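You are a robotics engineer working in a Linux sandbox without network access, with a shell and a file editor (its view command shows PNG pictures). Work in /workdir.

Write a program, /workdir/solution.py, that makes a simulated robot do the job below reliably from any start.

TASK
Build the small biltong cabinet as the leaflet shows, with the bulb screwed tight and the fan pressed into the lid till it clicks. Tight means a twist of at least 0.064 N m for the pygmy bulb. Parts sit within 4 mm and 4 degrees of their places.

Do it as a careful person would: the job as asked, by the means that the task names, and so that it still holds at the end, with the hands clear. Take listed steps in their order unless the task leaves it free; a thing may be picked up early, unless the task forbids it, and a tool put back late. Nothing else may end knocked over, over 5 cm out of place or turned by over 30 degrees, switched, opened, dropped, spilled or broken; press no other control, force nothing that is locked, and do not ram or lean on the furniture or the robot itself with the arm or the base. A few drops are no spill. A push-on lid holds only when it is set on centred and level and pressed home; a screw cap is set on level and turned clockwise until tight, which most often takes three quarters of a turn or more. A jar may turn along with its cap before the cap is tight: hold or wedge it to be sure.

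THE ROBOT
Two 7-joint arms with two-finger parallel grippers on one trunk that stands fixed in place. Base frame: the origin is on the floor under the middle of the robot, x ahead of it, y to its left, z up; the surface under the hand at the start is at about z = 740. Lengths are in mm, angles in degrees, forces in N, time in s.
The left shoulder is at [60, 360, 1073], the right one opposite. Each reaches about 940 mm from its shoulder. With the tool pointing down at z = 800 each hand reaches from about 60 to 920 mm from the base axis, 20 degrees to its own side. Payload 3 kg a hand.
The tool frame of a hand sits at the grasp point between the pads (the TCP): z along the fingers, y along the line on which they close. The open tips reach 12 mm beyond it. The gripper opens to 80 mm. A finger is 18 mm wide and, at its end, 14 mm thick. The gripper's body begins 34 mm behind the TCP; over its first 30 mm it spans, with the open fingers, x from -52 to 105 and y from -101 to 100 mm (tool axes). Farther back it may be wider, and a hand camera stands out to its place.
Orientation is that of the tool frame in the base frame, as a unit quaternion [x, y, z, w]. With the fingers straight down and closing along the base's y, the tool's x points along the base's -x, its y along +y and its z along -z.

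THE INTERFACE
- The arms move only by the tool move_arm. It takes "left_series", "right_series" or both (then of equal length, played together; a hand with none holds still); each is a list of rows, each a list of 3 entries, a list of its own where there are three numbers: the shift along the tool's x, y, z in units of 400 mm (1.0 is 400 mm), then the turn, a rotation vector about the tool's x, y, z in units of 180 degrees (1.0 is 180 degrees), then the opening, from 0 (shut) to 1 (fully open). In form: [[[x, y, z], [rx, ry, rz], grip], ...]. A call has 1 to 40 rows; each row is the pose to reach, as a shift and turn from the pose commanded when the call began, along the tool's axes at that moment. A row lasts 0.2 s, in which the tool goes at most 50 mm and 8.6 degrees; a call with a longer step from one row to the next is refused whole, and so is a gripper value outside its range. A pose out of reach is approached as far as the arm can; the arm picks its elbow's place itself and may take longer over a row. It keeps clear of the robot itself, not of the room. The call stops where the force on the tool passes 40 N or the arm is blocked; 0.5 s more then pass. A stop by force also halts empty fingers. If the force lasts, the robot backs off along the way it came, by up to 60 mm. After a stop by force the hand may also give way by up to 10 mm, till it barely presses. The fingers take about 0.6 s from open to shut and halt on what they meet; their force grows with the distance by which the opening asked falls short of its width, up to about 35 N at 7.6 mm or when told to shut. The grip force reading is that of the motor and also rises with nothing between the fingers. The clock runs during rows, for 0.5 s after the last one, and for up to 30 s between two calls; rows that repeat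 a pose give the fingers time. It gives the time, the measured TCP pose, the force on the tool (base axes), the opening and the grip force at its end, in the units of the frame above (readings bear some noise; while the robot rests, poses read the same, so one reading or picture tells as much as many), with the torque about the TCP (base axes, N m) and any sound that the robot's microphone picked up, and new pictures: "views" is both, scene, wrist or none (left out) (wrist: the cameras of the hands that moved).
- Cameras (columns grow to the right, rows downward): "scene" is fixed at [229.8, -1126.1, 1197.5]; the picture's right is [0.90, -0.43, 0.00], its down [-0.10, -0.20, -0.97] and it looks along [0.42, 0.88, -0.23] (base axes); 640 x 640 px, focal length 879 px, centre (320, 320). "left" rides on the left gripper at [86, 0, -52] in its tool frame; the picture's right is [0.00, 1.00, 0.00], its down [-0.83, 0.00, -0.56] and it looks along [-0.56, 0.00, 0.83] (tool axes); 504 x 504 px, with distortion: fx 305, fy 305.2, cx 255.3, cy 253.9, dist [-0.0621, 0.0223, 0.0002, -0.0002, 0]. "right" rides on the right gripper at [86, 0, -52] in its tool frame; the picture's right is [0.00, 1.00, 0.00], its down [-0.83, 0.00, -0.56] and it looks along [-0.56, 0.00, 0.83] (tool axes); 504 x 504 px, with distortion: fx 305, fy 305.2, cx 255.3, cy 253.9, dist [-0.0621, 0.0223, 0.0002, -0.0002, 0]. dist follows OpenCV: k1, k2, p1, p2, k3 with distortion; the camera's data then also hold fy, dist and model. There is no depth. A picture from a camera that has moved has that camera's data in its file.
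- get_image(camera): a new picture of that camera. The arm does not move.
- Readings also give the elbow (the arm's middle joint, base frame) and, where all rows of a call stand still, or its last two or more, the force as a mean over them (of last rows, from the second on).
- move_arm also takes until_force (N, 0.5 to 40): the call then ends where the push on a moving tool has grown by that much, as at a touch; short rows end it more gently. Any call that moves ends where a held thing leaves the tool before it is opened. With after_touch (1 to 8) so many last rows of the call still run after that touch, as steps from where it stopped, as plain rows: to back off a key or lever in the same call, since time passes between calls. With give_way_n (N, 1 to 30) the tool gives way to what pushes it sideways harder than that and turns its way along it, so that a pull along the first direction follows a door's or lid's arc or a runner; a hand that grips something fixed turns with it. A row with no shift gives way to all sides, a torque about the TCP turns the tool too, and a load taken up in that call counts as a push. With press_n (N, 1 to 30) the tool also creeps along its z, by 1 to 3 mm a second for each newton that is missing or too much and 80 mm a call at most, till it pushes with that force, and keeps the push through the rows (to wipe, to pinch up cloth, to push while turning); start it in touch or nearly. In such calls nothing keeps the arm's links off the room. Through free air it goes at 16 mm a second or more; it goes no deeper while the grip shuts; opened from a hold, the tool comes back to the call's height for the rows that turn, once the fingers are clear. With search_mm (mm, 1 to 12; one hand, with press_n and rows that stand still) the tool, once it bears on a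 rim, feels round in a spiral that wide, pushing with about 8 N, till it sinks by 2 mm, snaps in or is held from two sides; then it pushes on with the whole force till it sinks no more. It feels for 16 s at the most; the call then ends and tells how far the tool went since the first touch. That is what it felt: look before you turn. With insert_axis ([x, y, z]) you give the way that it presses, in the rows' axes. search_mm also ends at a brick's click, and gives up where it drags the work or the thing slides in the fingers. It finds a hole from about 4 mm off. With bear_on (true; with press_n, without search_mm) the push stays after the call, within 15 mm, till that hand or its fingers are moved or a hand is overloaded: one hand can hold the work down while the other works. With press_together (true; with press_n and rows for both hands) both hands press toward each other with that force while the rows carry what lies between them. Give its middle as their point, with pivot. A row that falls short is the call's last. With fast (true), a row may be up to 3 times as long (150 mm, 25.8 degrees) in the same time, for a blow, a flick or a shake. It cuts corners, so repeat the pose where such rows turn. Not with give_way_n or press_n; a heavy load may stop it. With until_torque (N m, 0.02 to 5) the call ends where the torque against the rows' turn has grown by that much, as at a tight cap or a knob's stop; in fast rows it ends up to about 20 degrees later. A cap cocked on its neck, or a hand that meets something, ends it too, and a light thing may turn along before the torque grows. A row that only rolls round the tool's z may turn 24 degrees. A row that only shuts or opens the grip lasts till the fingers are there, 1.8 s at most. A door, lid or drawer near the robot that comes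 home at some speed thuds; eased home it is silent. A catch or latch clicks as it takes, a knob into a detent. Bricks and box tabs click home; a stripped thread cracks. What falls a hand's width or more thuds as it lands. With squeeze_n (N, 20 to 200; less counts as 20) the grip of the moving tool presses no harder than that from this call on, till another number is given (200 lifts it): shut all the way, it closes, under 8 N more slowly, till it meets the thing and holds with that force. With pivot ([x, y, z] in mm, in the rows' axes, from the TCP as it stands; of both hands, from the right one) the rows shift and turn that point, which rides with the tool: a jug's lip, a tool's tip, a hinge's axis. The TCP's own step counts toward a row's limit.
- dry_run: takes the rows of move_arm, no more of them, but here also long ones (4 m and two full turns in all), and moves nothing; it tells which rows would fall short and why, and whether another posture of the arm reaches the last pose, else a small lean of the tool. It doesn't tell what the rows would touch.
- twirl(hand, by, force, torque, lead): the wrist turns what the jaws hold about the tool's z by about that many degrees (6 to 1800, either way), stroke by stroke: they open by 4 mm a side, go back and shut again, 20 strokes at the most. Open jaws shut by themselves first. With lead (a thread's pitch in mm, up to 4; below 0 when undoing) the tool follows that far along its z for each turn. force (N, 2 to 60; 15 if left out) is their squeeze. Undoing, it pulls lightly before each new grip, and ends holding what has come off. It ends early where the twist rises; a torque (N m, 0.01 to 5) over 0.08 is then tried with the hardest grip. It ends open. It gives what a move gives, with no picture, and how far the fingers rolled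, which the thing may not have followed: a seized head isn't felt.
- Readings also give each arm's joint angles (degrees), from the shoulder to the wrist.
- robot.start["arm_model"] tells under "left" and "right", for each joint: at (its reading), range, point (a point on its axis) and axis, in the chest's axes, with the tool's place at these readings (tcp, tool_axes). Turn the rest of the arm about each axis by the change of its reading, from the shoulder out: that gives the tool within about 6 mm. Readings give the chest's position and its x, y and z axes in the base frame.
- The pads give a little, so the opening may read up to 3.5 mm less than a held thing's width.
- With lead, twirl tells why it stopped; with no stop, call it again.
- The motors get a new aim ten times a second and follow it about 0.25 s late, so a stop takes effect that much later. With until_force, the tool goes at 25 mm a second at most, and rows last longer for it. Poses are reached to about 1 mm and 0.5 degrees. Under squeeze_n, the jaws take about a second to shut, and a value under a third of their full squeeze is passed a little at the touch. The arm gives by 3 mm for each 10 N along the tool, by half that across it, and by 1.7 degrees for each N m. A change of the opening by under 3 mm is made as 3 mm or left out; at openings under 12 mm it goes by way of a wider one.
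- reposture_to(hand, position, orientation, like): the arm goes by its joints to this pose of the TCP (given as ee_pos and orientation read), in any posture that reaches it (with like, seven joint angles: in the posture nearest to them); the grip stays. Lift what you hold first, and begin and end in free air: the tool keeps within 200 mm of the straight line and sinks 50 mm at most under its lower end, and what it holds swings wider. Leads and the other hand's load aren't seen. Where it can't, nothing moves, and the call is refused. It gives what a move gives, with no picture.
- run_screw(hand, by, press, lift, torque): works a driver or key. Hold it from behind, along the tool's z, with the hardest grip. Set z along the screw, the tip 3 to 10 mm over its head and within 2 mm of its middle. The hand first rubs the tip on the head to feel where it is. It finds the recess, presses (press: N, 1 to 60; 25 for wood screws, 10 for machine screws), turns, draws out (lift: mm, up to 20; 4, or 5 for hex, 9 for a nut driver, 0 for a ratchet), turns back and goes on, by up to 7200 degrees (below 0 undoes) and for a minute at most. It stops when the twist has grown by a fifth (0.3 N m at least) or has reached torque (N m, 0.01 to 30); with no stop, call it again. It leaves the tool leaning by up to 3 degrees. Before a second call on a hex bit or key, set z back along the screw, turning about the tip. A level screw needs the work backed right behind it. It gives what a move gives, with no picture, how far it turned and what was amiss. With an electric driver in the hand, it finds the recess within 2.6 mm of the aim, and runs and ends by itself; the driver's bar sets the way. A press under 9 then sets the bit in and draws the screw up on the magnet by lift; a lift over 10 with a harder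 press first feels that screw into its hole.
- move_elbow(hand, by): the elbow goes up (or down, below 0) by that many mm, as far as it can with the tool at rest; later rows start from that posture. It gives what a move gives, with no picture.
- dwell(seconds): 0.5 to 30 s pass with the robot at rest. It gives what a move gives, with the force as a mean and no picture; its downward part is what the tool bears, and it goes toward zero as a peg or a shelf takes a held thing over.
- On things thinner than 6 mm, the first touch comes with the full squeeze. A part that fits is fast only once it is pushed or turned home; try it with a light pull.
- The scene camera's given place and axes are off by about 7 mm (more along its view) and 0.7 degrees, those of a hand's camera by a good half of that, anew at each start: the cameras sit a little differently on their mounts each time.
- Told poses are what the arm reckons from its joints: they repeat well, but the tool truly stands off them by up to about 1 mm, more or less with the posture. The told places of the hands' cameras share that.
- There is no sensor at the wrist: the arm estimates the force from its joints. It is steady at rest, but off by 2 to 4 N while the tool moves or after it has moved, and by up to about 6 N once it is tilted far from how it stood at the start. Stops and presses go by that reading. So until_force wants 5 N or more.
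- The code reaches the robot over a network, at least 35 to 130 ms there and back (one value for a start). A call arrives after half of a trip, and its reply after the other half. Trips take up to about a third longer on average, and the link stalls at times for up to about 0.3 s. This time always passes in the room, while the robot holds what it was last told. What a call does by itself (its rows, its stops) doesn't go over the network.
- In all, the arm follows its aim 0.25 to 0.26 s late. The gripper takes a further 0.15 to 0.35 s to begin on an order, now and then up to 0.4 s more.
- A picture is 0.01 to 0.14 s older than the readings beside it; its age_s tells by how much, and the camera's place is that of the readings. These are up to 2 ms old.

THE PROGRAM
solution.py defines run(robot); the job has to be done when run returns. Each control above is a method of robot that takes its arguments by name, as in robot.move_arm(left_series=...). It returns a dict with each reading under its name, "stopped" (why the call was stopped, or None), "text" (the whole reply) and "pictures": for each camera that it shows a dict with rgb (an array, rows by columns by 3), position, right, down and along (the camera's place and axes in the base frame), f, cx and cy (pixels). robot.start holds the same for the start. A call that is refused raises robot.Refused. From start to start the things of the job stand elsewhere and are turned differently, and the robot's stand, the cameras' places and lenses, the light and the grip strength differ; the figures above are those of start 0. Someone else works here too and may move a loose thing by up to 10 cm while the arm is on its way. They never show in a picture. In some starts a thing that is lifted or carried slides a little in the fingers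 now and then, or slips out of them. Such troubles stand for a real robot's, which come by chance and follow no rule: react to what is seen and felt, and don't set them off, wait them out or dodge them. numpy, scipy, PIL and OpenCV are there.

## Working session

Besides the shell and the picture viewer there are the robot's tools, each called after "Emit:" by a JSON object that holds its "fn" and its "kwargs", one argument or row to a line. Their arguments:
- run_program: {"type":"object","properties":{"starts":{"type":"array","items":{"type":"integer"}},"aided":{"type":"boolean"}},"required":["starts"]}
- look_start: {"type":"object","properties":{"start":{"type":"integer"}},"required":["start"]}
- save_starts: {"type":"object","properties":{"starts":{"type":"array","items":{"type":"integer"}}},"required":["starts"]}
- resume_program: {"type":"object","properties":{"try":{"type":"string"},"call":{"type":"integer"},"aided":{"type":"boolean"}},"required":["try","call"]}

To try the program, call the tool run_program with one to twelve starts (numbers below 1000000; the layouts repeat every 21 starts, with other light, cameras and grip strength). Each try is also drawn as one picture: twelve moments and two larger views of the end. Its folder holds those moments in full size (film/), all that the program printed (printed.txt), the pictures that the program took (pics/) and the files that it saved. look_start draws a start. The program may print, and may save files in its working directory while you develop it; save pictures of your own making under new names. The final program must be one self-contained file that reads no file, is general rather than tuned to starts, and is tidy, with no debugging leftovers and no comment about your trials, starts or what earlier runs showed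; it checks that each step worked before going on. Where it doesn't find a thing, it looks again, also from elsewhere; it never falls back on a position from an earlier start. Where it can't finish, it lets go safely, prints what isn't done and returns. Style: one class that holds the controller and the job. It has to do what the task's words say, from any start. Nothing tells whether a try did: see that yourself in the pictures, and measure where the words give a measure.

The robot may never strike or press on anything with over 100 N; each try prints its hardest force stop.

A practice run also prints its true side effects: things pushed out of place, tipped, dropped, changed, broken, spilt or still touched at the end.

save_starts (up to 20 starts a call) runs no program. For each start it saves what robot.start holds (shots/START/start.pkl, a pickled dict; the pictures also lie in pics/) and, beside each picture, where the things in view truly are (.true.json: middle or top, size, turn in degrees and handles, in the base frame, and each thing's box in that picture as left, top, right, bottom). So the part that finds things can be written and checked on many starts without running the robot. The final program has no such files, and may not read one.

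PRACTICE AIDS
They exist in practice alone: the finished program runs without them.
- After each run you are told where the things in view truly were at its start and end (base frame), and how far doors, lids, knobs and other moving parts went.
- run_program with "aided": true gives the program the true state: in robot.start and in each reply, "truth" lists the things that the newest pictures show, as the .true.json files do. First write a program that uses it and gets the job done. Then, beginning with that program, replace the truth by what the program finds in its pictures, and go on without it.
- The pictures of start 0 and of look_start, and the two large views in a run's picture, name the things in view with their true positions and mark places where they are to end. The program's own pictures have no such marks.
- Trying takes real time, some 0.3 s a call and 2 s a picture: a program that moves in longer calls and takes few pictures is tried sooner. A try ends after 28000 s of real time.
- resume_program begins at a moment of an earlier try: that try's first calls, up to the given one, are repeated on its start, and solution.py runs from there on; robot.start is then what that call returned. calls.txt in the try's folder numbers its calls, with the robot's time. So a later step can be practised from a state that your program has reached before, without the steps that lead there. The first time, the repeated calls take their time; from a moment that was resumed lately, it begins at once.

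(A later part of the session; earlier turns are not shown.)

```bash
cd /workdir; ls; ls dev runs | head -100; cat src/1_head.py src/2_parts.py
```

```text
__pycache__
dev
pics
runs
shots
solution.py
src
start0
tools_list.py
dev:
__pycache__
cam.py
e1.py
e10.py
e11.py
e12.py
e13.py
e14.py
e15.py
e2.py
e3.py
e4.py
e5.py
e6.py
e7.py
e8.py
e9.py
explib.py
fitlib.py
harness.py
mk.sh
mont.py
replay.py
smoke.py
t1.py
t2.py
t3.py
t4.py
t5.py
t6.py
t7.py
t8.py
vis.py

runs:
002_start0
003_start0
004_start0
005_start0
006_start0
007_start0
008_start0
009_start0
010_start0
011_start0
012_start0
013_start0
014_start0
015_start0
016_start0
017_start0
018_start0
019_start0
020_start0
021_start0
022_start1
022_start12
022_start7
022_start9
"""Build the small biltong cabinet: base, bulb, shield, posts, panels, rods, lid and fan.

Lengths are in mm and angles in degrees. A pose is a 4 x 4 matrix in the robot's base frame.
A part's own frame has its origin in the middle of its foot and z up; a rod's lies on its axis.
"""
from types import SimpleNamespace

import cv2
import numpy as np
from numpy.linalg import inv, norm
from scipy.ndimage import map_coordinates
from scipy.spatial.transform import Rotation

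# The robot and its workspace.
TABLE = 740.0
WORKSPACE = ((510, 950), (-290, 690))
SHOULDER = {"left": np.array([60, 360, 1073.0]), "right": np.array([60, -360, 1073.0])}
REACH = 712
ROLL_MIDDLE = {"left": -45, "right": 45}
FINGERS_DOWN = np.diag([-1.0, 1.0, -1.0, 1.0])
PARKED = {"left": (400, 550, 1050), "right": (420, -400, 1050)}
TRAVEL_HEIGHT = 1025
HOVER = 8

# Both hands reach the site with their fingers straight down; the siding is clear of the finished cabinet.
SITE = (598, 160)
SIDING = (560, -150)

# Survey: hand, its place, its heading. Calibration: distance, heading, pitch, roll.
VIEWPOINTS = [("left", (640, 470, 1060), 35), ("left", (620, 230, 1060), 0), ("right", (640, -90, 1040), 0),
              ("right", (600, 30, 1060), 30), ("right", (720, -170, 1030), 20), ("left", (700, 150, 1040), -30),
              ("left", (720, 420, 1060), 70), ("left", (500, 380, 1060), 0), ("right", (500, -100, 1040), 0)]
CALIBRATION_VIEWS = [(260, 0, 0, 0), (180, 0, -25, 0), (230, 70, -10, 0), (330, 35, 0, 0), (220, 20, -10, -18),
                     (220, -20, -10, 18), (230, -70, -10, 0)]
EDGE_DIRECTIONS = 16

# The leaflet's steps after the base: the part, its place and its turn in the base's frame.
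SOCKETS = [(60, -85), (60, 85), (-60, -85), (-60, 85)]
STEPS = [("bulb", (0, 0, 44.5), 0), ("shield", (0, 0, 34.5), 0), *[("post", (x, y, 10), 0) for x, y in SOCKETS],
         *[("end panel", (0, y, 35), 0) for y in (-85, 85)], *[("clear panel", (x, 0, 35), 90) for x in (-60, 60)],
         *[("rod", (x, 0, 188), 90) for x in (31, 0, -31)], ("lid", (0, 0, 197), 0), ("fan", (0, 0, 214), 0)]

# size: half length, half width, bottom and top. symmetry: the turn that leaves it the same, 0 if round.
# tint: a disc in log(R/G), log(G/B), measured against the table. rest: its height as it is laid out.
# sure: how well a picture must bear it out.
WOOD, RED = (0.14, 0.30, 0.27), (0.55, 0.4, 0.5)
LOOKS = {
    "base": dict(size=(81, 106, 0, 34.5), symmetry=180, tint=WOOD, rest=0, sure=0.56),
    "lid": dict(size=(81, 106, 0, 15.5), symmetry=180, tint=(0.1, 0.22, 0.35), rest=0, sure=0.6),
    "post": dict(size=(10, 10, 0, 195), symmetry=90, tint=RED, rest=6, sure=0.45),
    "end panel": dict(size=(55, 2, 0, 168), symmetry=180, tint=WOOD, rest=8, sure=0.45),
    "clear panel": dict(size=(80, 2, 0, 168), symmetry=180, tint=(-0.4, -0.1, 0.36), rest=8, sure=0.4),
    "rod": dict(size=(100, 6, -6, 6), symmetry=180, tint=(0.3, 0.45, 0.33), rest=24, sure=0.7),
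    "fan": dict(size=(23, 23, 0, 32), symmetry=0, tint=(-0.55, -0.65, 0.6), rest=0, sure=0.5),
    "shield": dict(size=(28, 28, 0, 69), symmetry=0, tint=(-0.05, -0.1, 0.4), rest=0, sure=0.62),
    "bulb": dict(size=(13.3, 13.3, 0, 55), symmetry=0, tint=(-0.03, 0, 0.25), rest=4, sure=0.55),
    "post top": dict(size=(10, 10, 0, 195), symmetry=90, tint=RED, rest=10, sure=0.4),
    "frame": dict(size=(70, 95, 0, 205), symmetry=180, tint=RED, rest=0, sure=0.4),
}

# grip: the grasp point's offset towards the camera, its height, and the steps in which the hand may turn round it.
# jaws: their width on it and around it, and their squeeze. heading: the hand's best one, against its arm.
# lean: the tool axis about which the hand may lean to reach it, and how far.
# play: how far it may shift along and turn about the heading, the jaws' line and the vertical in the fingers.
# overlook: the offset from its seat, outwards and up, at which the camera sees both. rim: the height at which it
# would be caught if it missed. stop: the height at which it comes to rest. tolerance: how well it is lined up.
HANDLING = {
    "base": dict(hands=("left", "right"), grip=(0, 57, 10), jaws=(27.5, 60, 200), heading=0, lean=(1, 48),
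                 play=(4, 1, 4, 1, 5, 12)),
    "bulb": dict(hands=("right",), grip=(0, 42, 10), jaws=(26.5, 48, 20), heading=0, lean=(1, 0),
                 play=(1, 0.7, 5, 0, 3, 0), overlook=(0, 110), rim=12, stop=7.5, tolerance=0.7),
    "shield": dict(hands=("right", "left"), grip=(0, 63, 10), jaws=(56.2, 80, 20), heading=180, lean=(1, 48),
                   play=(4, 1, 6, 0, 5, 0), overlook=(0, 100), rim=5.5, stop=0, tolerance=0.8),
    "post": dict(hands=("left",), grip=(0, 172.5, 90), jaws=(20.2, 44, 200), heading=0, lean=(0, 0),
                 play=(4, 0.8, 8, 0.6, 4, 0.8), overlook=(0, 55), rim=24.5, stop=0, tolerance=0.4),
    "end panel": dict(hands=("left",), grip=(15.5, 145.5, 180), jaws=(4, 28, 200), heading=0, lean=(0, 7),
                      play=(5, 0.5, 8, 0.2, 4, 0.3), overlook=(30, 182), rim=170, stop=0, tolerance=0.6),
    "clear panel": dict(hands=("left",), grip=(45, 145.5, 180), jaws=(4, 28, 200), heading=0, lean=(0, 7),
                        play=(5, 0.5, 8, 0.2, 4, 0.3), overlook=(30, 182), rim=170, stop=0, tolerance=0.6),
    "rod": dict(hands=("right",), grip=(20, 2.5, 180), jaws=(10.8, 18, 200), heading=0, lean=(1, 0),
                play=(8, 0.6, 2.5, 0, 4, 0.6), overlook=(0, 120), rim=21, stop=0, tolerance=0.9),
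    "lid": dict(hands=("right",), grip=(0, 31.5, 10), jaws=(53.2, 80, 200), heading=0, lean=(1, 48),
                play=(3, 1, 3, 0.6, 3, 12), overlook=(0, 35), rim=8, stop=0, tolerance=1.0),
    "fan": dict(hands=("right",), grip=(0, 29, 10), jaws=(44.8, 66, 200), heading=0, lean=(1, 36),
                play=(2, 0.8, 3, 0, 4, 0), overlook=(0, 110), rim=15, stop=1.2, tolerance=0.6),
}


class CabinetBuilder:
    """Finds the parts with the hand cameras, and puts them together with both arms."""

    def __init__(self, robot):
        self.robot = robot
        self.random = np.random.default_rng(0)
        self.parts = self.describe_parts()
        self.tool, self.width, self.sounds = {}, {}, ""
        self.read(robot.start)
        self.opening = {hand: min(width, 80) for hand, width in self.width.items()}
        self.mounts = {hand: [inv(self.tool[hand]) @ self.camera_pose(robot.start["pictures"][hand])]
                       for hand in SHOULDER}
        self.mount_error = {hand: np.eye(4) for hand in SHOULDER}
        self.grey = {}
        self.loose = []  # (part, pose) of what is known to lie about
        self.built = []  # (part, place in the cabinet)
        self.load = None
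        self.cabinet = None

    # ------------------------------------------------------------------ geometry

    @staticmethod
    def frame(shift=(0, 0, 0), turn=(0, 0, 0)):
        """A pose, or a stack of poses, from shifts and rotation vectors."""
        turn = np.asarray(turn, float)
        pose = np.tile(np.eye(4), turn.shape[:-1] + (1, 1))
        pose[..., :3, :3] = Rotation.from_rotvec(turn, degrees=True).as_matrix()
        pose[..., :3, 3] = shift
        return pose

    @staticmethod
    def turn_of(pose):
        return Rotation.from_matrix(pose[:3, :3]).as_rotvec(degrees=True)

    @staticmethod
    def yaw_of(pose):
        return np.degrees(np.arctan2(pose[1, 0], pose[0, 0]))

    @staticmethod
    def apply(pose, points):
        return np.asarray(points, float) @ pose[:3, :3].T + pose[:3, 3]

    @staticmethod
    def unit(vectors):
        return vectors / np.maximum(norm(vectors, axis=-1, keepdims=True), 1e-9)

    @staticmethod
    def box(low, high):
        """A box, as the map that takes the cube from -1 to 1 onto it."""
        low, high = np.array(low, float), np.array(high, float)
        box = np.diag([*(high - low) / 2, 1.0])
        box[:3, 3] = (high + low) / 2
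        return box

    def outside(self, box, points):
        """How far points lie from a box; zero inside it."""
        excess = np.maximum(np.abs(self.apply(inv(box), points)) - 1, 0)
        return norm(excess * norm(box[:3, :3], axis=0), axis=-1)

    def raised(self, pose, height):
        return self.frame((0, 0, height)) @ pose


    @staticmethod
    def wrapped(angle, period=360):
        return (angle + period / 2) % period - period / 2

    def centre(self, part, pose):
        return self.apply(pose, part.box[:3, 3])
    # ------------------------------------------------------------------ the parts' shapes
    # A shape is a list of samples (point, surface normal, direction into the face).
    # Samples of a round skin have no such direction: they count where they lie on the silhouette.

    def face(self, corners, normal=(0, 0, 1)):
        """The border of a flat face, counter-clockwise about its normal; clockwise for a hole."""
        corners, samples = np.array(corners, float), []
        for start, end in zip(corners, np.roll(corners, -1, 0)):
            length, along = norm(end - start), self.unit(end - start)
            trim = min(1.5, length / 4)
            for step in np.linspace(trim, length - trim, int(np.clip(length / 4, 5, 30))):
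                samples.append([start + step * along, normal, np.cross(normal, along)])
        return np.array(samples)

    def rectangle(self, x, y, half_x, half_y, z):
        return [(x + a * half_x, y + b * half_y, z) for a, b in ((-1, -1), (1, -1), (1, 1), (-1, 1))]

    def prism(self, section, height):
        """Both ends and the outer side faces of an upright prism."""
        section = np.array(section, float)
        low, high = (np.c_[section, np.full(len(section), z)] for z in (0, height))
        faces = [self.face(high), self.face(low[::-1], (0, 0, -1))]
        for i in range(len(section)):
            normal = self.unit(np.cross(low[i] - low[i - 1], (0, 0, 1)))
            if (low @ normal).max() < low[i] @ normal + 0.1:
                faces.append(self.face([low[i - 1], low[i], high[i], high[i - 1]], normal))
        return np.concatenate(faces)

    @staticmethod
    def revolve(rings, count):
        """Turn samples that lie in the x-z plane about the z axis."""
        turns = Rotation.from_euler("z", np.arange(count) * 360 / count, degrees=True).as_matrix()
        return np.einsum("tij,rsj->rtsi", turns, np.array(rings, float)).reshape(-1, 3, 3)

    def circle(self, radius, z, inward=-1):
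        return self.revolve([[(radius, 0, z), (0, 0, 1), (inward, 0, 0)]], int(2.4 * radius))

    def skin(self, profile):
        """A surface of revolution from its (radius, height) corners, bottom to top."""
        profile, rings, previous = np.array(profile, float), [], None
        for start, end in zip(profile, profile[1:]):
            slope = np.arctan2(start[0] - end[0], end[1] - start[1])
            places = [(start, a) for a in np.arange(previous, slope, 0.2)] if previous is not None else []
            count = max(2, int(norm(end - start) / 4))
            places += [(start + (end - start) * (k + 0.5) / count, slope) for k in range(count)]
            rings += [[(r, 0, z), (np.cos(a), 0, np.sin(a)), (0, 0, 0)] for (r, z), a in places]
            previous = slope
        return self.revolve(rings, 72)

    def moved(self, pose, shape):
        shape = shape @ pose[:3, :3].T
        shape[:, 0] += pose[:3, 3]
        return shape

    def describe_shapes(self):
        corner = np.array([(10, -2.5), (4, -2.5), (4, 2.5), (10, 2.5), (10, 10)])
        grooved = np.concatenate([corner @ self.frame(turn=(0, 0, 90 * k))[:2, :2].T for k in range(4)])
        post_top = self.face(np.c_[grooved, np.full(len(grooved), 195)])
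        notches = [(x + dx, z) for x in (31, 0, -31) for dx, z in ((7, 168), (7, 147), (-7, 147), (-7, 168))]
        stand_up, lay_down = self.frame((0, 2, 0), (90, 0, 0)), self.frame((-100, 0, 0), (0, 90, 0))
        shapes = {
            "base": [self.face(self.rectangle(0, 0, 81, 106, 34.5))]
                    + [self.face(self.rectangle(x, y, 10.5, 10.5, 34.5)[::-1]) for x, y in SOCKETS],
            "bulb": [self.skin([(0, 17.5), (7.8, 17.5), (13.25, 26.8), (13.25, 46.7), (5, 55), (0, 55)]),
                     self.circle(5, 55)],
            "shield": [self.circle(28.1, 69)],
            "post": [self.prism(grooved, 195)],
            "post top": [post_top],
            "frame": [self.moved(self.frame((x, y, 10)), post_top) for x, y in SOCKETS],
            "end panel": [self.moved(stand_up, self.prism([(-55, 0), (55, 0), (55, 168), *notches, (-55, 168)], 4))],
            "clear panel": [self.moved(stand_up, self.prism([(-80, 0), (80, 0), (80, 168), (-80, 168)], 4))],
            "rod": [self.moved(lay_down, self.skin([(0, 0), (6, 0), (6, 200), (0, 200)]))],
            "lid": [self.face(self.rectangle(0, 0, 81, 106, 15.5)), self.circle(26.5, 32), self.circle(23.5, 32, 1),
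                    self.skin([(26.5, 16), (26.5, 32)])],
            "fan": [self.circle(23, 32), self.skin([(0, 0), (23, 0), (23, 32)])],
        }
        return {name: np.concatenate(pieces) for name, pieces in shapes.items()}

    def describe_parts(self):
        parts, shapes = {}, self.describe_shapes()
        for name, looks in LOOKS.items():
            part = parts[name] = SimpleNamespace(name=name, shape=shapes[name], **looks, **HANDLING.get(name, {}))
            x, y, low, part.top = part.size
            part.box = self.box((-x, -y, low), (x, y, part.top))
            ticks = [np.linspace(a, b, int((b - a) / 12) + 3) for a, b in ((-x, x), (-y, y), (low, part.top))]
            part.bulk = np.stack(np.meshgrid(*ticks), -1).reshape(-1, 3)
            if not part.symmetry:
                part.bulk[:, :2] *= x / np.maximum(norm(part.bulk[:, :2], axis=1, keepdims=True), x)
        return parts

    def pad_borders(self, hand):
        """The edges of the black finger pads that a hand's own camera sees, in the tool frame."""
        y, samples = self.width[hand] / 2 + 9.4, []
        for s in (-1, 1):
            samples += [[(9, s * y, z), (1, 0, 0), (0, -s, 0)] for z in np.linspace(-4, 8.5, 10)]
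            samples += [[(9, s * (y - dy), 9.95), (1, 0, 0), (0, 0, -1)] for dy in np.linspace(1, 7, 10)]
            samples += [[(-9, s * (y - dy), -4.95), (0, 0, -1), (1, 0, 0)] for dy in np.linspace(2, 7, 10)]
        return np.array(samples, float)
```

```bash
cd /workdir; cat src/3_vision.py
```

```text
    # ------------------------------------------------------------------ seeing

    def camera_pose(self, picture):
        axes = np.array([picture["right"], picture["down"], picture["along"]]).T
        return self.frame(picture["position"], self.turn_of(axes))

    def look(self, hand):
        """A new picture. Its camera's place also tells the tool's pose, more finely than the readings."""
        picture = self.robot.get_image(camera=hand)["pictures"][hand]
        camera = self.camera_pose(picture)
        self.mounts[hand].append(inv(self.tool[hand]) @ camera)
        mount = np.mean(self.mounts[hand], axis=0)
        self.tool[hand] = camera @ inv(self.frame(mount[:3, 3], self.turn_of(mount)))
        rgb = picture["rgb"].astype(np.float32)
        view = SimpleNamespace(hand=hand, camera=camera, tool=self.tool[hand], rgb=rgb, size=np.array(rgb.shape[1::-1]),
                               focal=np.array([picture["f"], picture.get("fy", picture["f"])]),
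                               centre=np.array([picture["cx"], picture["cy"]]),
                               dist=picture.get("dist", np.zeros(5)), gripper=self.own_boxes(hand))
        logs = np.log(cv2.GaussianBlur(rgb, (0, 0), 1.0) + 4)
        view.chroma = logs[..., :2] - logs[..., 1:]
        if hand not in self.grey:
            spots = np.mgrid[slice(*WORKSPACE[0], 10), slice(*WORKSPACE[1], 10)].reshape(2, -1).T
            pixels = self.project(view, np.c_[spots, np.full(len(spots), TABLE)])
            columns, rows = pixels[self.in_picture(view, pixels)].astype(int).T
            self.grey[hand] = np.median(view.chroma[rows, columns], axis=0)
        view.chroma -= self.grey[hand]
        return view

    def own_boxes(self, hand):
        """The parts of the gripper that stand in its camera's way."""
        inner = self.width[hand] / 2 - 0.5
        boxes = [self.box((-60, -110, -120), (36, 110, -33))]
        for side in (-1, 1):
            boxes.append(self.box((-11, side * inner, -12), (11, side * (inner + 18), 13)))
            boxes.append(self.box((-14, side * (inner + 3), -34), (14, side * (inner + 34), -6)))
        return [self.tool[hand] @ box for box in boxes]

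    def project(self, view, points):
        seen = self.apply(inv(view.camera @ self.mount_error[view.hand]), points)
        x, y = (seen[..., k] / np.maximum(seen[..., 2], 1.0) for k in (0, 1))
        k1, k2, p1, p2, k3 = view.dist
        r2 = np.minimum(x * x + y * y, 3)
        gain = 1 + r2 * (k1 + r2 * (k2 + r2 * k3))
        bent = (x * gain + 2 * p1 * x * y + p2 * (r2 + 2 * x * x), y * gain + p1 * (r2 + 2 * y * y) + 2 * p2 * x * y)
        return np.stack(bent, -1) * view.focal + view.centre

    @staticmethod
    def in_picture(view, pixels):
        return ((pixels > 5) & (pixels < view.size - 6)).all(-1)

    def outline(self, view, shape, hidden):
        """The samples that show as edges: their points, their inward normals in the picture, their share."""
        eye = (view.camera @ self.mount_error[view.hand])[:3, 3]
        sight = self.unit(eye - shape[:, 0])
        facing = (sight * shape[:, 1]).sum(1)
        is_round = ~shape[:, 2].any(1)
        beside_grazing_face = np.abs((sight * shape[:, 2]).sum(1) + 0.025) < 0.025
        shows = np.where(is_round, np.abs(facing) < 0.044, (facing > 0.1) & ~beside_grazing_face)
        points, normal, inward = shape[shows].transpose(1, 0, 2)
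        is_round = is_round[shows, None]
        tangent = np.cross(normal, np.where(is_round, sight[shows], inward))
        pixels, along, into = self.project(view, [points, points + tangent, points + np.where(is_round, -normal, inward)])
        across = self.unit(along - pixels)[:, ::-1] * (-1, 1)
        across *= np.where((across * (into - pixels)).sum(1) < 0, -1, 1)[:, None]
        free = self.in_picture(view, pixels)
        for box in hidden:
            start = self.apply(inv(box), eye)
            ray = self.apply(inv(box), points) - start + 1e-9
            entry, leave = np.sort([(-1 - start) / ray, (1 - start) / ray], axis=0)
            free &= entry.max(1) > np.minimum(leave.min(1), 0.97)
        return points[free], across[free], free.sum() / max(len(free), 1)

    def edge_maps(self, view, part):
        """For each direction, how surely a pixel lies on an edge that has the part's tint on that side."""
        smooth = cv2.GaussianBlur(view.rgb, (0, 0), 0.9)
        level = smooth.mean(2, keepdims=True) + 25
        gx, gy = (cv2.Sobel(smooth, cv2.CV_32F, a, 1 - a, scale=1 / 8) / level for a in (1, 0))
        xx, yy, xy = ((a * b).sum(2) for a, b in ((gx, gx), (gy, gy), (gx, gy)))
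        offset = (view.chroma - np.float32(part.tint[:2])) / part.tint[2]
        tinted = np.exp(-(offset * offset).sum(2) ** 2)
        maps = []
        for angle in np.arange(EDGE_DIRECTIONS) * 2 * np.pi / EDGE_DIRECTIONS:
            c, s = np.float32(np.cos(angle)), np.float32(np.sin(angle))
            across = np.abs(c * c * xx + 2 * c * s * xy + s * s * yy)
            edge = np.maximum(np.sqrt(across) - 1.5 * np.sqrt(np.abs(xx + yy - across)), 0) ** 2
            beside = np.roll(tinted, (-round(2.4 * s), -round(2.4 * c)), (0, 1))
            maps.append(edge / (edge + 0.03 ** 2) * beside)
        return np.array(maps)

    @staticmethod
    def widened(maps, slack):
        """Edge maps that forgive a miss of about so many pixels."""
        disc = cv2.getStructuringElement(cv2.MORPH_ELLIPSE, (2 * slack - 1,) * 2)
        return np.array([cv2.GaussianBlur(cv2.dilate(layer, disc), (0, 0), slack * 0.5) for layer in maps])

    def scores(self, view, maps, points, across, moves):
        """How well an outline lies on the edge maps after each of the given moves."""
        pick = np.linspace(0, len(points) - 1, min(len(points), 120)).astype(int)
        layers = np.rint(np.arctan2(across[pick, 1], across[pick, 0]) * EDGE_DIRECTIONS / (2 * np.pi)).astype(int)
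        pixels = self.project(view, points[pick] @ moves[:, :3, :3].transpose(0, 2, 1) + moves[:, None, :3, 3])
        columns, rows = np.rint(pixels.clip(0, view.size - 1)).astype(int).transpose(2, 0, 1)
        return (maps[layers % EDGE_DIRECTIONS, rows, columns] * self.in_picture(view, pixels)).mean(1)

    def find_edges(self, view, points, across, reach):
        """The strongest change of colour within so many pixels across each sample."""
        steps = np.arange(-reach - 1.5, reach + 1.6, 0.5)
        pixels = self.project(view, points)
        beside = np.array([-1, 0, 1.0])[:, None, None, None] * (across[:, ::-1] * (-1, 1))[:, None]
        spots = pixels[:, None] + steps[:, None] * across[:, None] + beside
        colour = np.stack([map_coordinates(view.rgb[..., k], [spots[..., 1], spots[..., 0]], order=1, mode="nearest")
                           for k in range(3)], -1).mean(0)
        change = norm(colour[:, 4:] + colour[:, 3:-1] - colour[:, 1:-3] - colour[:, :-4], axis=-1) / 2
        best = change[:, 1:-1].argmax(1) + 1
        before, peak, after = (change[np.arange(len(best)), best + k] for k in (-1, 0, 1))
        shift = steps[best + 2] + 0.25 * (before - after) / np.minimum(before - 2 * peak + after, -1e-6)
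        weight = (peak >= np.maximum(before, after)) * peak ** 2 / (peak ** 2 + 12 ** 2)
        return pixels + (shift * (weight > 0))[:, None] * across, weight

    def refine(self, sights, pivot, spread, reaches, start):
        """Robust least squares on edges. A sight is (view, shape, boxes that hide it, whether it may move).

        Six unknowns move the shapes about the pivot and six more the camera on its mount;
        spread tells how far each may plausibly go."""
        prior = np.diag(4 / np.maximum(spread, 1e-3) ** 2)
        x = np.array(start, float)

        def posed(values):
            move = pivot @ self.frame(values[:3], values[3:6]) @ inv(pivot)
            mount = self.frame(values[6:9], values[9:])
            return [(SimpleNamespace(**{**vars(view), "camera": view.camera @ mount}), move if moves else np.eye(4))
                    for view, _, _, moves in sights]

        def misses(values):
            return np.concatenate([((self.project(view, self.apply(move, points)) - edges) * across).sum(1)
                                   for (view, move), (points, across, edges, _) in zip(posed(values), matches)])

        for reach in reaches:
            matches = []
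            for (view, move), (_, shape, hidden, _) in zip(posed(x), sights):
                points, across, _ = self.outline(view, self.moved(move, shape), hidden)
                matches.append((self.apply(inv(move), points), across, *self.find_edges(view, points, across, reach)))
            miss, strength = misses(x), np.concatenate([match[3] for match in matches])
            slopes = np.stack([(misses(x + step) - miss) / 0.01 for step in np.eye(12) * 0.01], 1)
            change = np.zeros(12)
            for scale in np.geomspace(reach, max(0.4, reach / 8), 6):
                weight = 4 * strength / (1 + ((miss + slopes @ change) / scale) ** 2) ** 2
                change = -np.linalg.solve(slopes.T @ (slopes * weight[:, None]) + prior,
                                          slopes.T @ (weight * miss) + prior @ x)
            x += change
        return x

    def things(self):
        """All parts whose poses are known, but for the one in the hand."""
        return self.loose + [(part, self.cabinet @ place) for part, place in self.built]

    def screens(self, view, part, pose):
        """The boxes that may hide some of a part: the gripper, the other parts, a tall part's rack."""
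        others = self.things()
        if self.load:
            others.append((self.load.part, self.tool[self.load.hand] @ self.load.held))
        boxes = [at @ other.box for other, at in others if norm(self.centre(other, at) - self.centre(part, pose)) > 15]
        if part.top > 100:
            boxes.append(self.box((0, -1000, 0), (2000, 1000, TABLE + 45)))
        return view.gripper + boxes

    def fit(self, view, part, pose, spread, pivot=None, maps=None):
        """The part's pose near a guess, and how well the picture bears it out (0 to 1).

        spread is how far the guess may be off: shifts along and turns about the pivot's axes."""
        pivot = pose if pivot is None else pivot
        spread, hidden = np.array(spread, float), self.screens(view, part, pose)
        spread[5] *= part.symmetry > 0
        points, across, _ = self.outline(view, self.moved(pose, part.shape), hidden)
        if len(points) < 12:
            return pose, 0.0
        maps = self.edge_maps(view, part) if maps is None else maps
        tries = self.random.uniform(-1, 1, (1500, 6)) * self.random.uniform(0.3, 1.3, (1500, 1)).clip(0, 1)
        for slack, steps in ((3, (0.2, 0.12)), (1, (0.1, 0.05, 0.03))):
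            layers = self.widened(maps, slack)
            for step in steps:
                moves = pivot @ self.frame(tries[:, :3] * spread[:3], tries[:, 3:] * spread[3:]) @ inv(pivot)
                merit = self.scores(view, layers, points, across, moves) - 0.01 * (tries * tries).sum(1)
                best = tries[np.argsort(-merit)[:25]]
                tries = np.r_[best, np.repeat(best, 20, 0) + self.random.normal(0, step, (500, 6))].clip(-1, 1)
        x = self.refine([(view, self.moved(pose, part.shape), hidden, True)], pivot, np.r_[spread, np.zeros(6)],
                        (2, 1.5, 1), np.r_[best[0] * spread, np.zeros(6)])
        pose = pivot @ self.frame(x[:3], x[3:6]) @ inv(pivot) @ pose
        points, across, _ = self.outline(view, self.moved(pose, part.shape), hidden)
        if len(points) < 12:
            return pose, 0.0
        return pose, self.scores(view, layers, points, across, np.eye(4)[None])[0]

    def search(self, view, part, rest, count=1):
        """Where in the workspace the picture shows the part, resting in the given way: (pose, quality)s."""
        maps = self.edge_maps(view, part)
        layers = self.widened(maps, 3)
        size = norm(rest[:2, :3] @ part.box[:3, :3])
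        step = 4.0 if size > 50 else 3.0
        shifts = np.mgrid[-48:48:step, -48:48:step, :1].reshape(3, -1).T
        moves = self.frame(shifts, np.zeros_like(shifts))
        yaws = np.arange(0, max(part.symmetry, 1), min(15, 330 / size))
        hidden = self.screens(view, part, rest)[::-1][:part.top > 100] + view.gripper
        guesses = []
        for tile in np.mgrid[slice(*WORKSPACE[0], 96), slice(*WORKSPACE[1], 96), :1].reshape(3, -1).T + (40, 40, 0):
            pixels = self.project(view, tile + shifts + self.apply(rest, (0, 0, part.top)))
            if self.in_picture(view, pixels).mean() < 0.2 or norm(tile[:2] - view.camera[:2, 3]) > 440:
                continue
            for yaw in yaws:
                pose = self.frame(tile, (0, 0, yaw)) @ rest
                points, across, share = self.outline(view, self.moved(pose, part.shape), hidden)
                if share < 0.3:
                    continue
                likely = np.argsort(-self.scores(view, layers, points[::len(points) // 12 + 1],
                                                 across[::len(points) // 12 + 1], moves))[:40]
                merit = self.scores(view, layers, points, across, moves[likely]) * min(1, share / 0.6)
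                guesses += [(merit[k], moves[likely[k]] @ pose) for k in np.argsort(-merit)[:6] if merit[k] > 0.2]
        found = []
        for _, pose in sorted(guesses, key=lambda guess: -guess[0]):
            if len(found) < count + 3 and all(self.outside(other @ part.box, self.centre(part, pose)) > 10
                                               for other, _ in found):
                found.append(self.fit(view, part, pose, (5, 5, 1, 0, 0, 300 / size), self.frame(pose[:3, 3]), maps))
        return sorted(found, key=lambda hit: -hit[1])
```

```bash
cd /workdir; cat src/4_motion.py
```

```text
    # ------------------------------------------------------------------ moving

    def read(self, reply):
        for hand in SHOULDER:
            turn = Rotation.from_quat(reply[hand + "_orientation"]).as_rotvec(degrees=True)
            self.tool[hand] = self.frame(reply[hand + "_ee_pos"], turn)
            self.width[hand] = reply[hand + "_gripper_width"]
        self.sounds += str(reply.get("heard", ""))
        return reply

    def call(self, control, **arguments):
        """One call to the robot. A load that has left the fingers ends the step."""
        try:
            reply = self.read(getattr(self.robot, control)(**arguments))
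        except self.robot.Refused as refusal:
            raise RuntimeError(f"a move was refused: {refusal}") from refusal
        load = self.load
        if load and self.width[load.hand] < 0.6 * load.part.jaws[0]:
            self.load = None
            raise RuntimeError(f"the {load.part.name} slipped out of the fingers")
        return reply

    def attitude(self, heading, pitch=0, roll=0):
        """Fingers down with the camera looking along the heading, then leant about the tool's y and x."""
        return (self.frame(turn=(0, 0, heading)) @ FINGERS_DOWN
                @ self.frame(turn=(0, -pitch, 0)) @ self.frame(turn=(roll, 0, 0)))

    @staticmethod
    def bearing(hand, pose):
        x, y, _ = pose[:3, 3] - SHOULDER[hand]
        return np.degrees(np.arctan2(y, x))

    def split(self, hand, pose):
        """A tool pose as position, lean and heading; the heading is counted from the middle of the wrist's range."""
        lean = self.unit(np.cross((0, 0, -1), pose[:3, 2])) * np.degrees(np.arccos(min(1, -pose[2, 2])))
        middle = self.bearing(hand, pose) + ROLL_MIDDLE[hand]
        heading = middle + self.wrapped(self.yaw_of(self.frame(turn=-lean) @ pose @ FINGERS_DOWN) - middle)
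        return np.r_[pose[:3, 3], lean[:2], heading]

    def path(self, hand, goal, step, eased=False):
        """Poses from here to the goal, turning the way round that the wrist allows."""
        start = self.split(hand, self.tool[hand])
        change = self.split(hand, goal) - start
        count = int(max(norm(change[:3]) / step, (norm(change[3:5]) + abs(change[5])) / 8)) + 1
        strides = np.r_[1 / 3, 2 / 3, np.ones(max(count - 2, 0)), 2 / 3, 1 / 3] if eased else np.ones(count)
        states = start + np.outer(np.cumsum(strides) / strides.sum(), change)
        return [self.frame(state[:3], (*state[3:5], 0)) @ self.attitude(state[5]) for state in states]

    def play(self, hand, poses, **options):
        shifts = inv(self.tool[hand]) @ np.array(poses)
        rows = [[(shift[:3, 3] / 400).tolist(), (self.turn_of(shift) / 180).tolist(), self.opening[hand] / 80]
                for shift in shifts]
        return self.call("move_arm", **{hand + "_series": rows}, **options)

    def move(self, hand, goal, step, **options):
        """Go straight to the goal, in as many calls as it takes. Tells whether the arm was stopped."""
        for _ in range(8):
            poses = self.path(hand, goal, step, eased=not options)
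            turning = norm(self.split(hand, goal)[3:] - self.split(hand, self.tool[hand])[3:]) > 140
            batch = poses[:18 if turning else 40]
            stopped = bool(self.play(hand, batch, **options)["stopped"])
            if stopped or len(batch) == len(poses):
                break
        return stopped

    def go(self, hand, goal, step=40):
        """A move through free air, seen through to its end."""
        for _ in range(3):
            miss = inv(self.tool[hand]) @ goal
            if norm(miss[:3, 3]) < 2.5 and norm(self.turn_of(miss)) < 1.2:
                return
            if self.move(hand, goal, step):
                raise RuntimeError("the hand met something on its way")
        if norm(self.tool[hand][:3, 3] - goal[:3, 3]) > 10:
            raise RuntimeError("the hand doesn't get there")

    def set_jaws(self, hand, opening, **options):
        self.opening[hand] = opening
        self.play(hand, [self.tool[hand]] * 3, **options)

    def overreach(self, hand, pose):
        """How far a tool pose lies beyond the arm's reach; below zero within it."""
        wrist = self.apply(pose, (0, 0, -207)) - SHOULDER[hand]
        along = wrist @ pose[:3, 2]
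        return np.hypot(along, norm(wrist - along * pose[:3, 2]) - 88) - REACH

    def in_reach(self, hand, pose):
        """The pose, drawn towards the shoulder as far as the arm needs."""
        inward = self.frame(2 * self.unit((SHOULDER[hand] - pose[:3, 3]) * (1, 1, 0)))
        for _ in range(200):
            if self.overreach(hand, pose) > 0:
                pose = inward @ pose
        return pose

    def strain(self, hand, pose, heading):
        """How awkward a tool pose is for the arm, given the best heading; infinite if it is out of range."""
        state, beyond = self.split(hand, pose), self.overreach(hand, pose)
        roll = state[5] - self.bearing(hand, pose)
        if beyond > 4 or abs(roll - ROLL_MIDDLE[hand]) > 150:
            return np.inf
        return 0.1 * abs(self.wrapped(roll - heading)) + 0.5 * norm(state[3:5]) + max(0, beyond + 14)

    def body_boxes(self):
        """The room that the gripper's body, its camera and the wrist take as they come along the tool's z."""
        return [self.box((-52, -101, -280), (45, 101, -34)), self.box((45, -45, -280), (105, 45, -34)),
                self.box((-65, -65, -280), (65, 65, -100))]

    def finger_box(self, opening):
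        return self.box((-10, -opening / 2 - 15, -34), (10, opening / 2 + 15, 12))

    def obstacles(self, things):
        return np.concatenate([np.zeros((1, 3))] + [self.apply(pose, part.bulk) for part, pose in things])

    def clearance(self, pose, boxes, points):
        """The least distance from boxes that ride with the tool to the points and to the table."""
        near = points[np.abs(points - pose[:3, 3]).max(1) < 300]
        boxes = pose @ np.array(boxes)
        lowest = (boxes[:, 2, 3] - np.abs(boxes[:, 2, :3]).sum(1)).min()
        return min([lowest - TABLE] + [self.outside(box, near).min(initial=np.inf) for box in boxes])

    def clear_height(self, hand, goal):
        """The height at which the hand, with its load, passes over everything between here and the goal."""
        height = max(self.tool[hand][2, 3], goal[2, 3])
        if not self.load or self.load.hand != hand:
            return max(height, TRAVEL_HEIGHT)
        boxes = self.body_boxes() + [self.load.held @ self.load.part.box]
        points = self.obstacles(self.things())
        for pose in self.path(hand, goal, 20):
            while self.clearance(self.raised(pose, height - pose[2, 3]), boxes, points) < 22:
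                height += 5
        return height

    def fly(self, hand, goal):
        """Up, across and down to the goal."""
        height = self.clear_height(hand, goal)
        for pose in (self.tool[hand], goal):
            self.go(hand, self.in_reach(hand, self.raised(pose, height - pose[2, 3])))
        self.go(hand, self.in_reach(hand, goal))

    def park(self, hand):
        if norm(self.tool[hand][:3, 3] - PARKED[hand]) > 20:
            self.fly(hand, self.frame(PARKED[hand]) @ self.attitude(0))

    def travel(self, hand, goal):
        self.park("left" if hand == "right" else "right")
        self.fly(hand, goal)

    def aimed(self, hand, target, distance, attitude):
        """The tool pose from which the camera looks at the target."""
        return self.frame(target - self.apply(attitude @ self.mounts[hand][0], (0, 0, distance))) @ attitude
```

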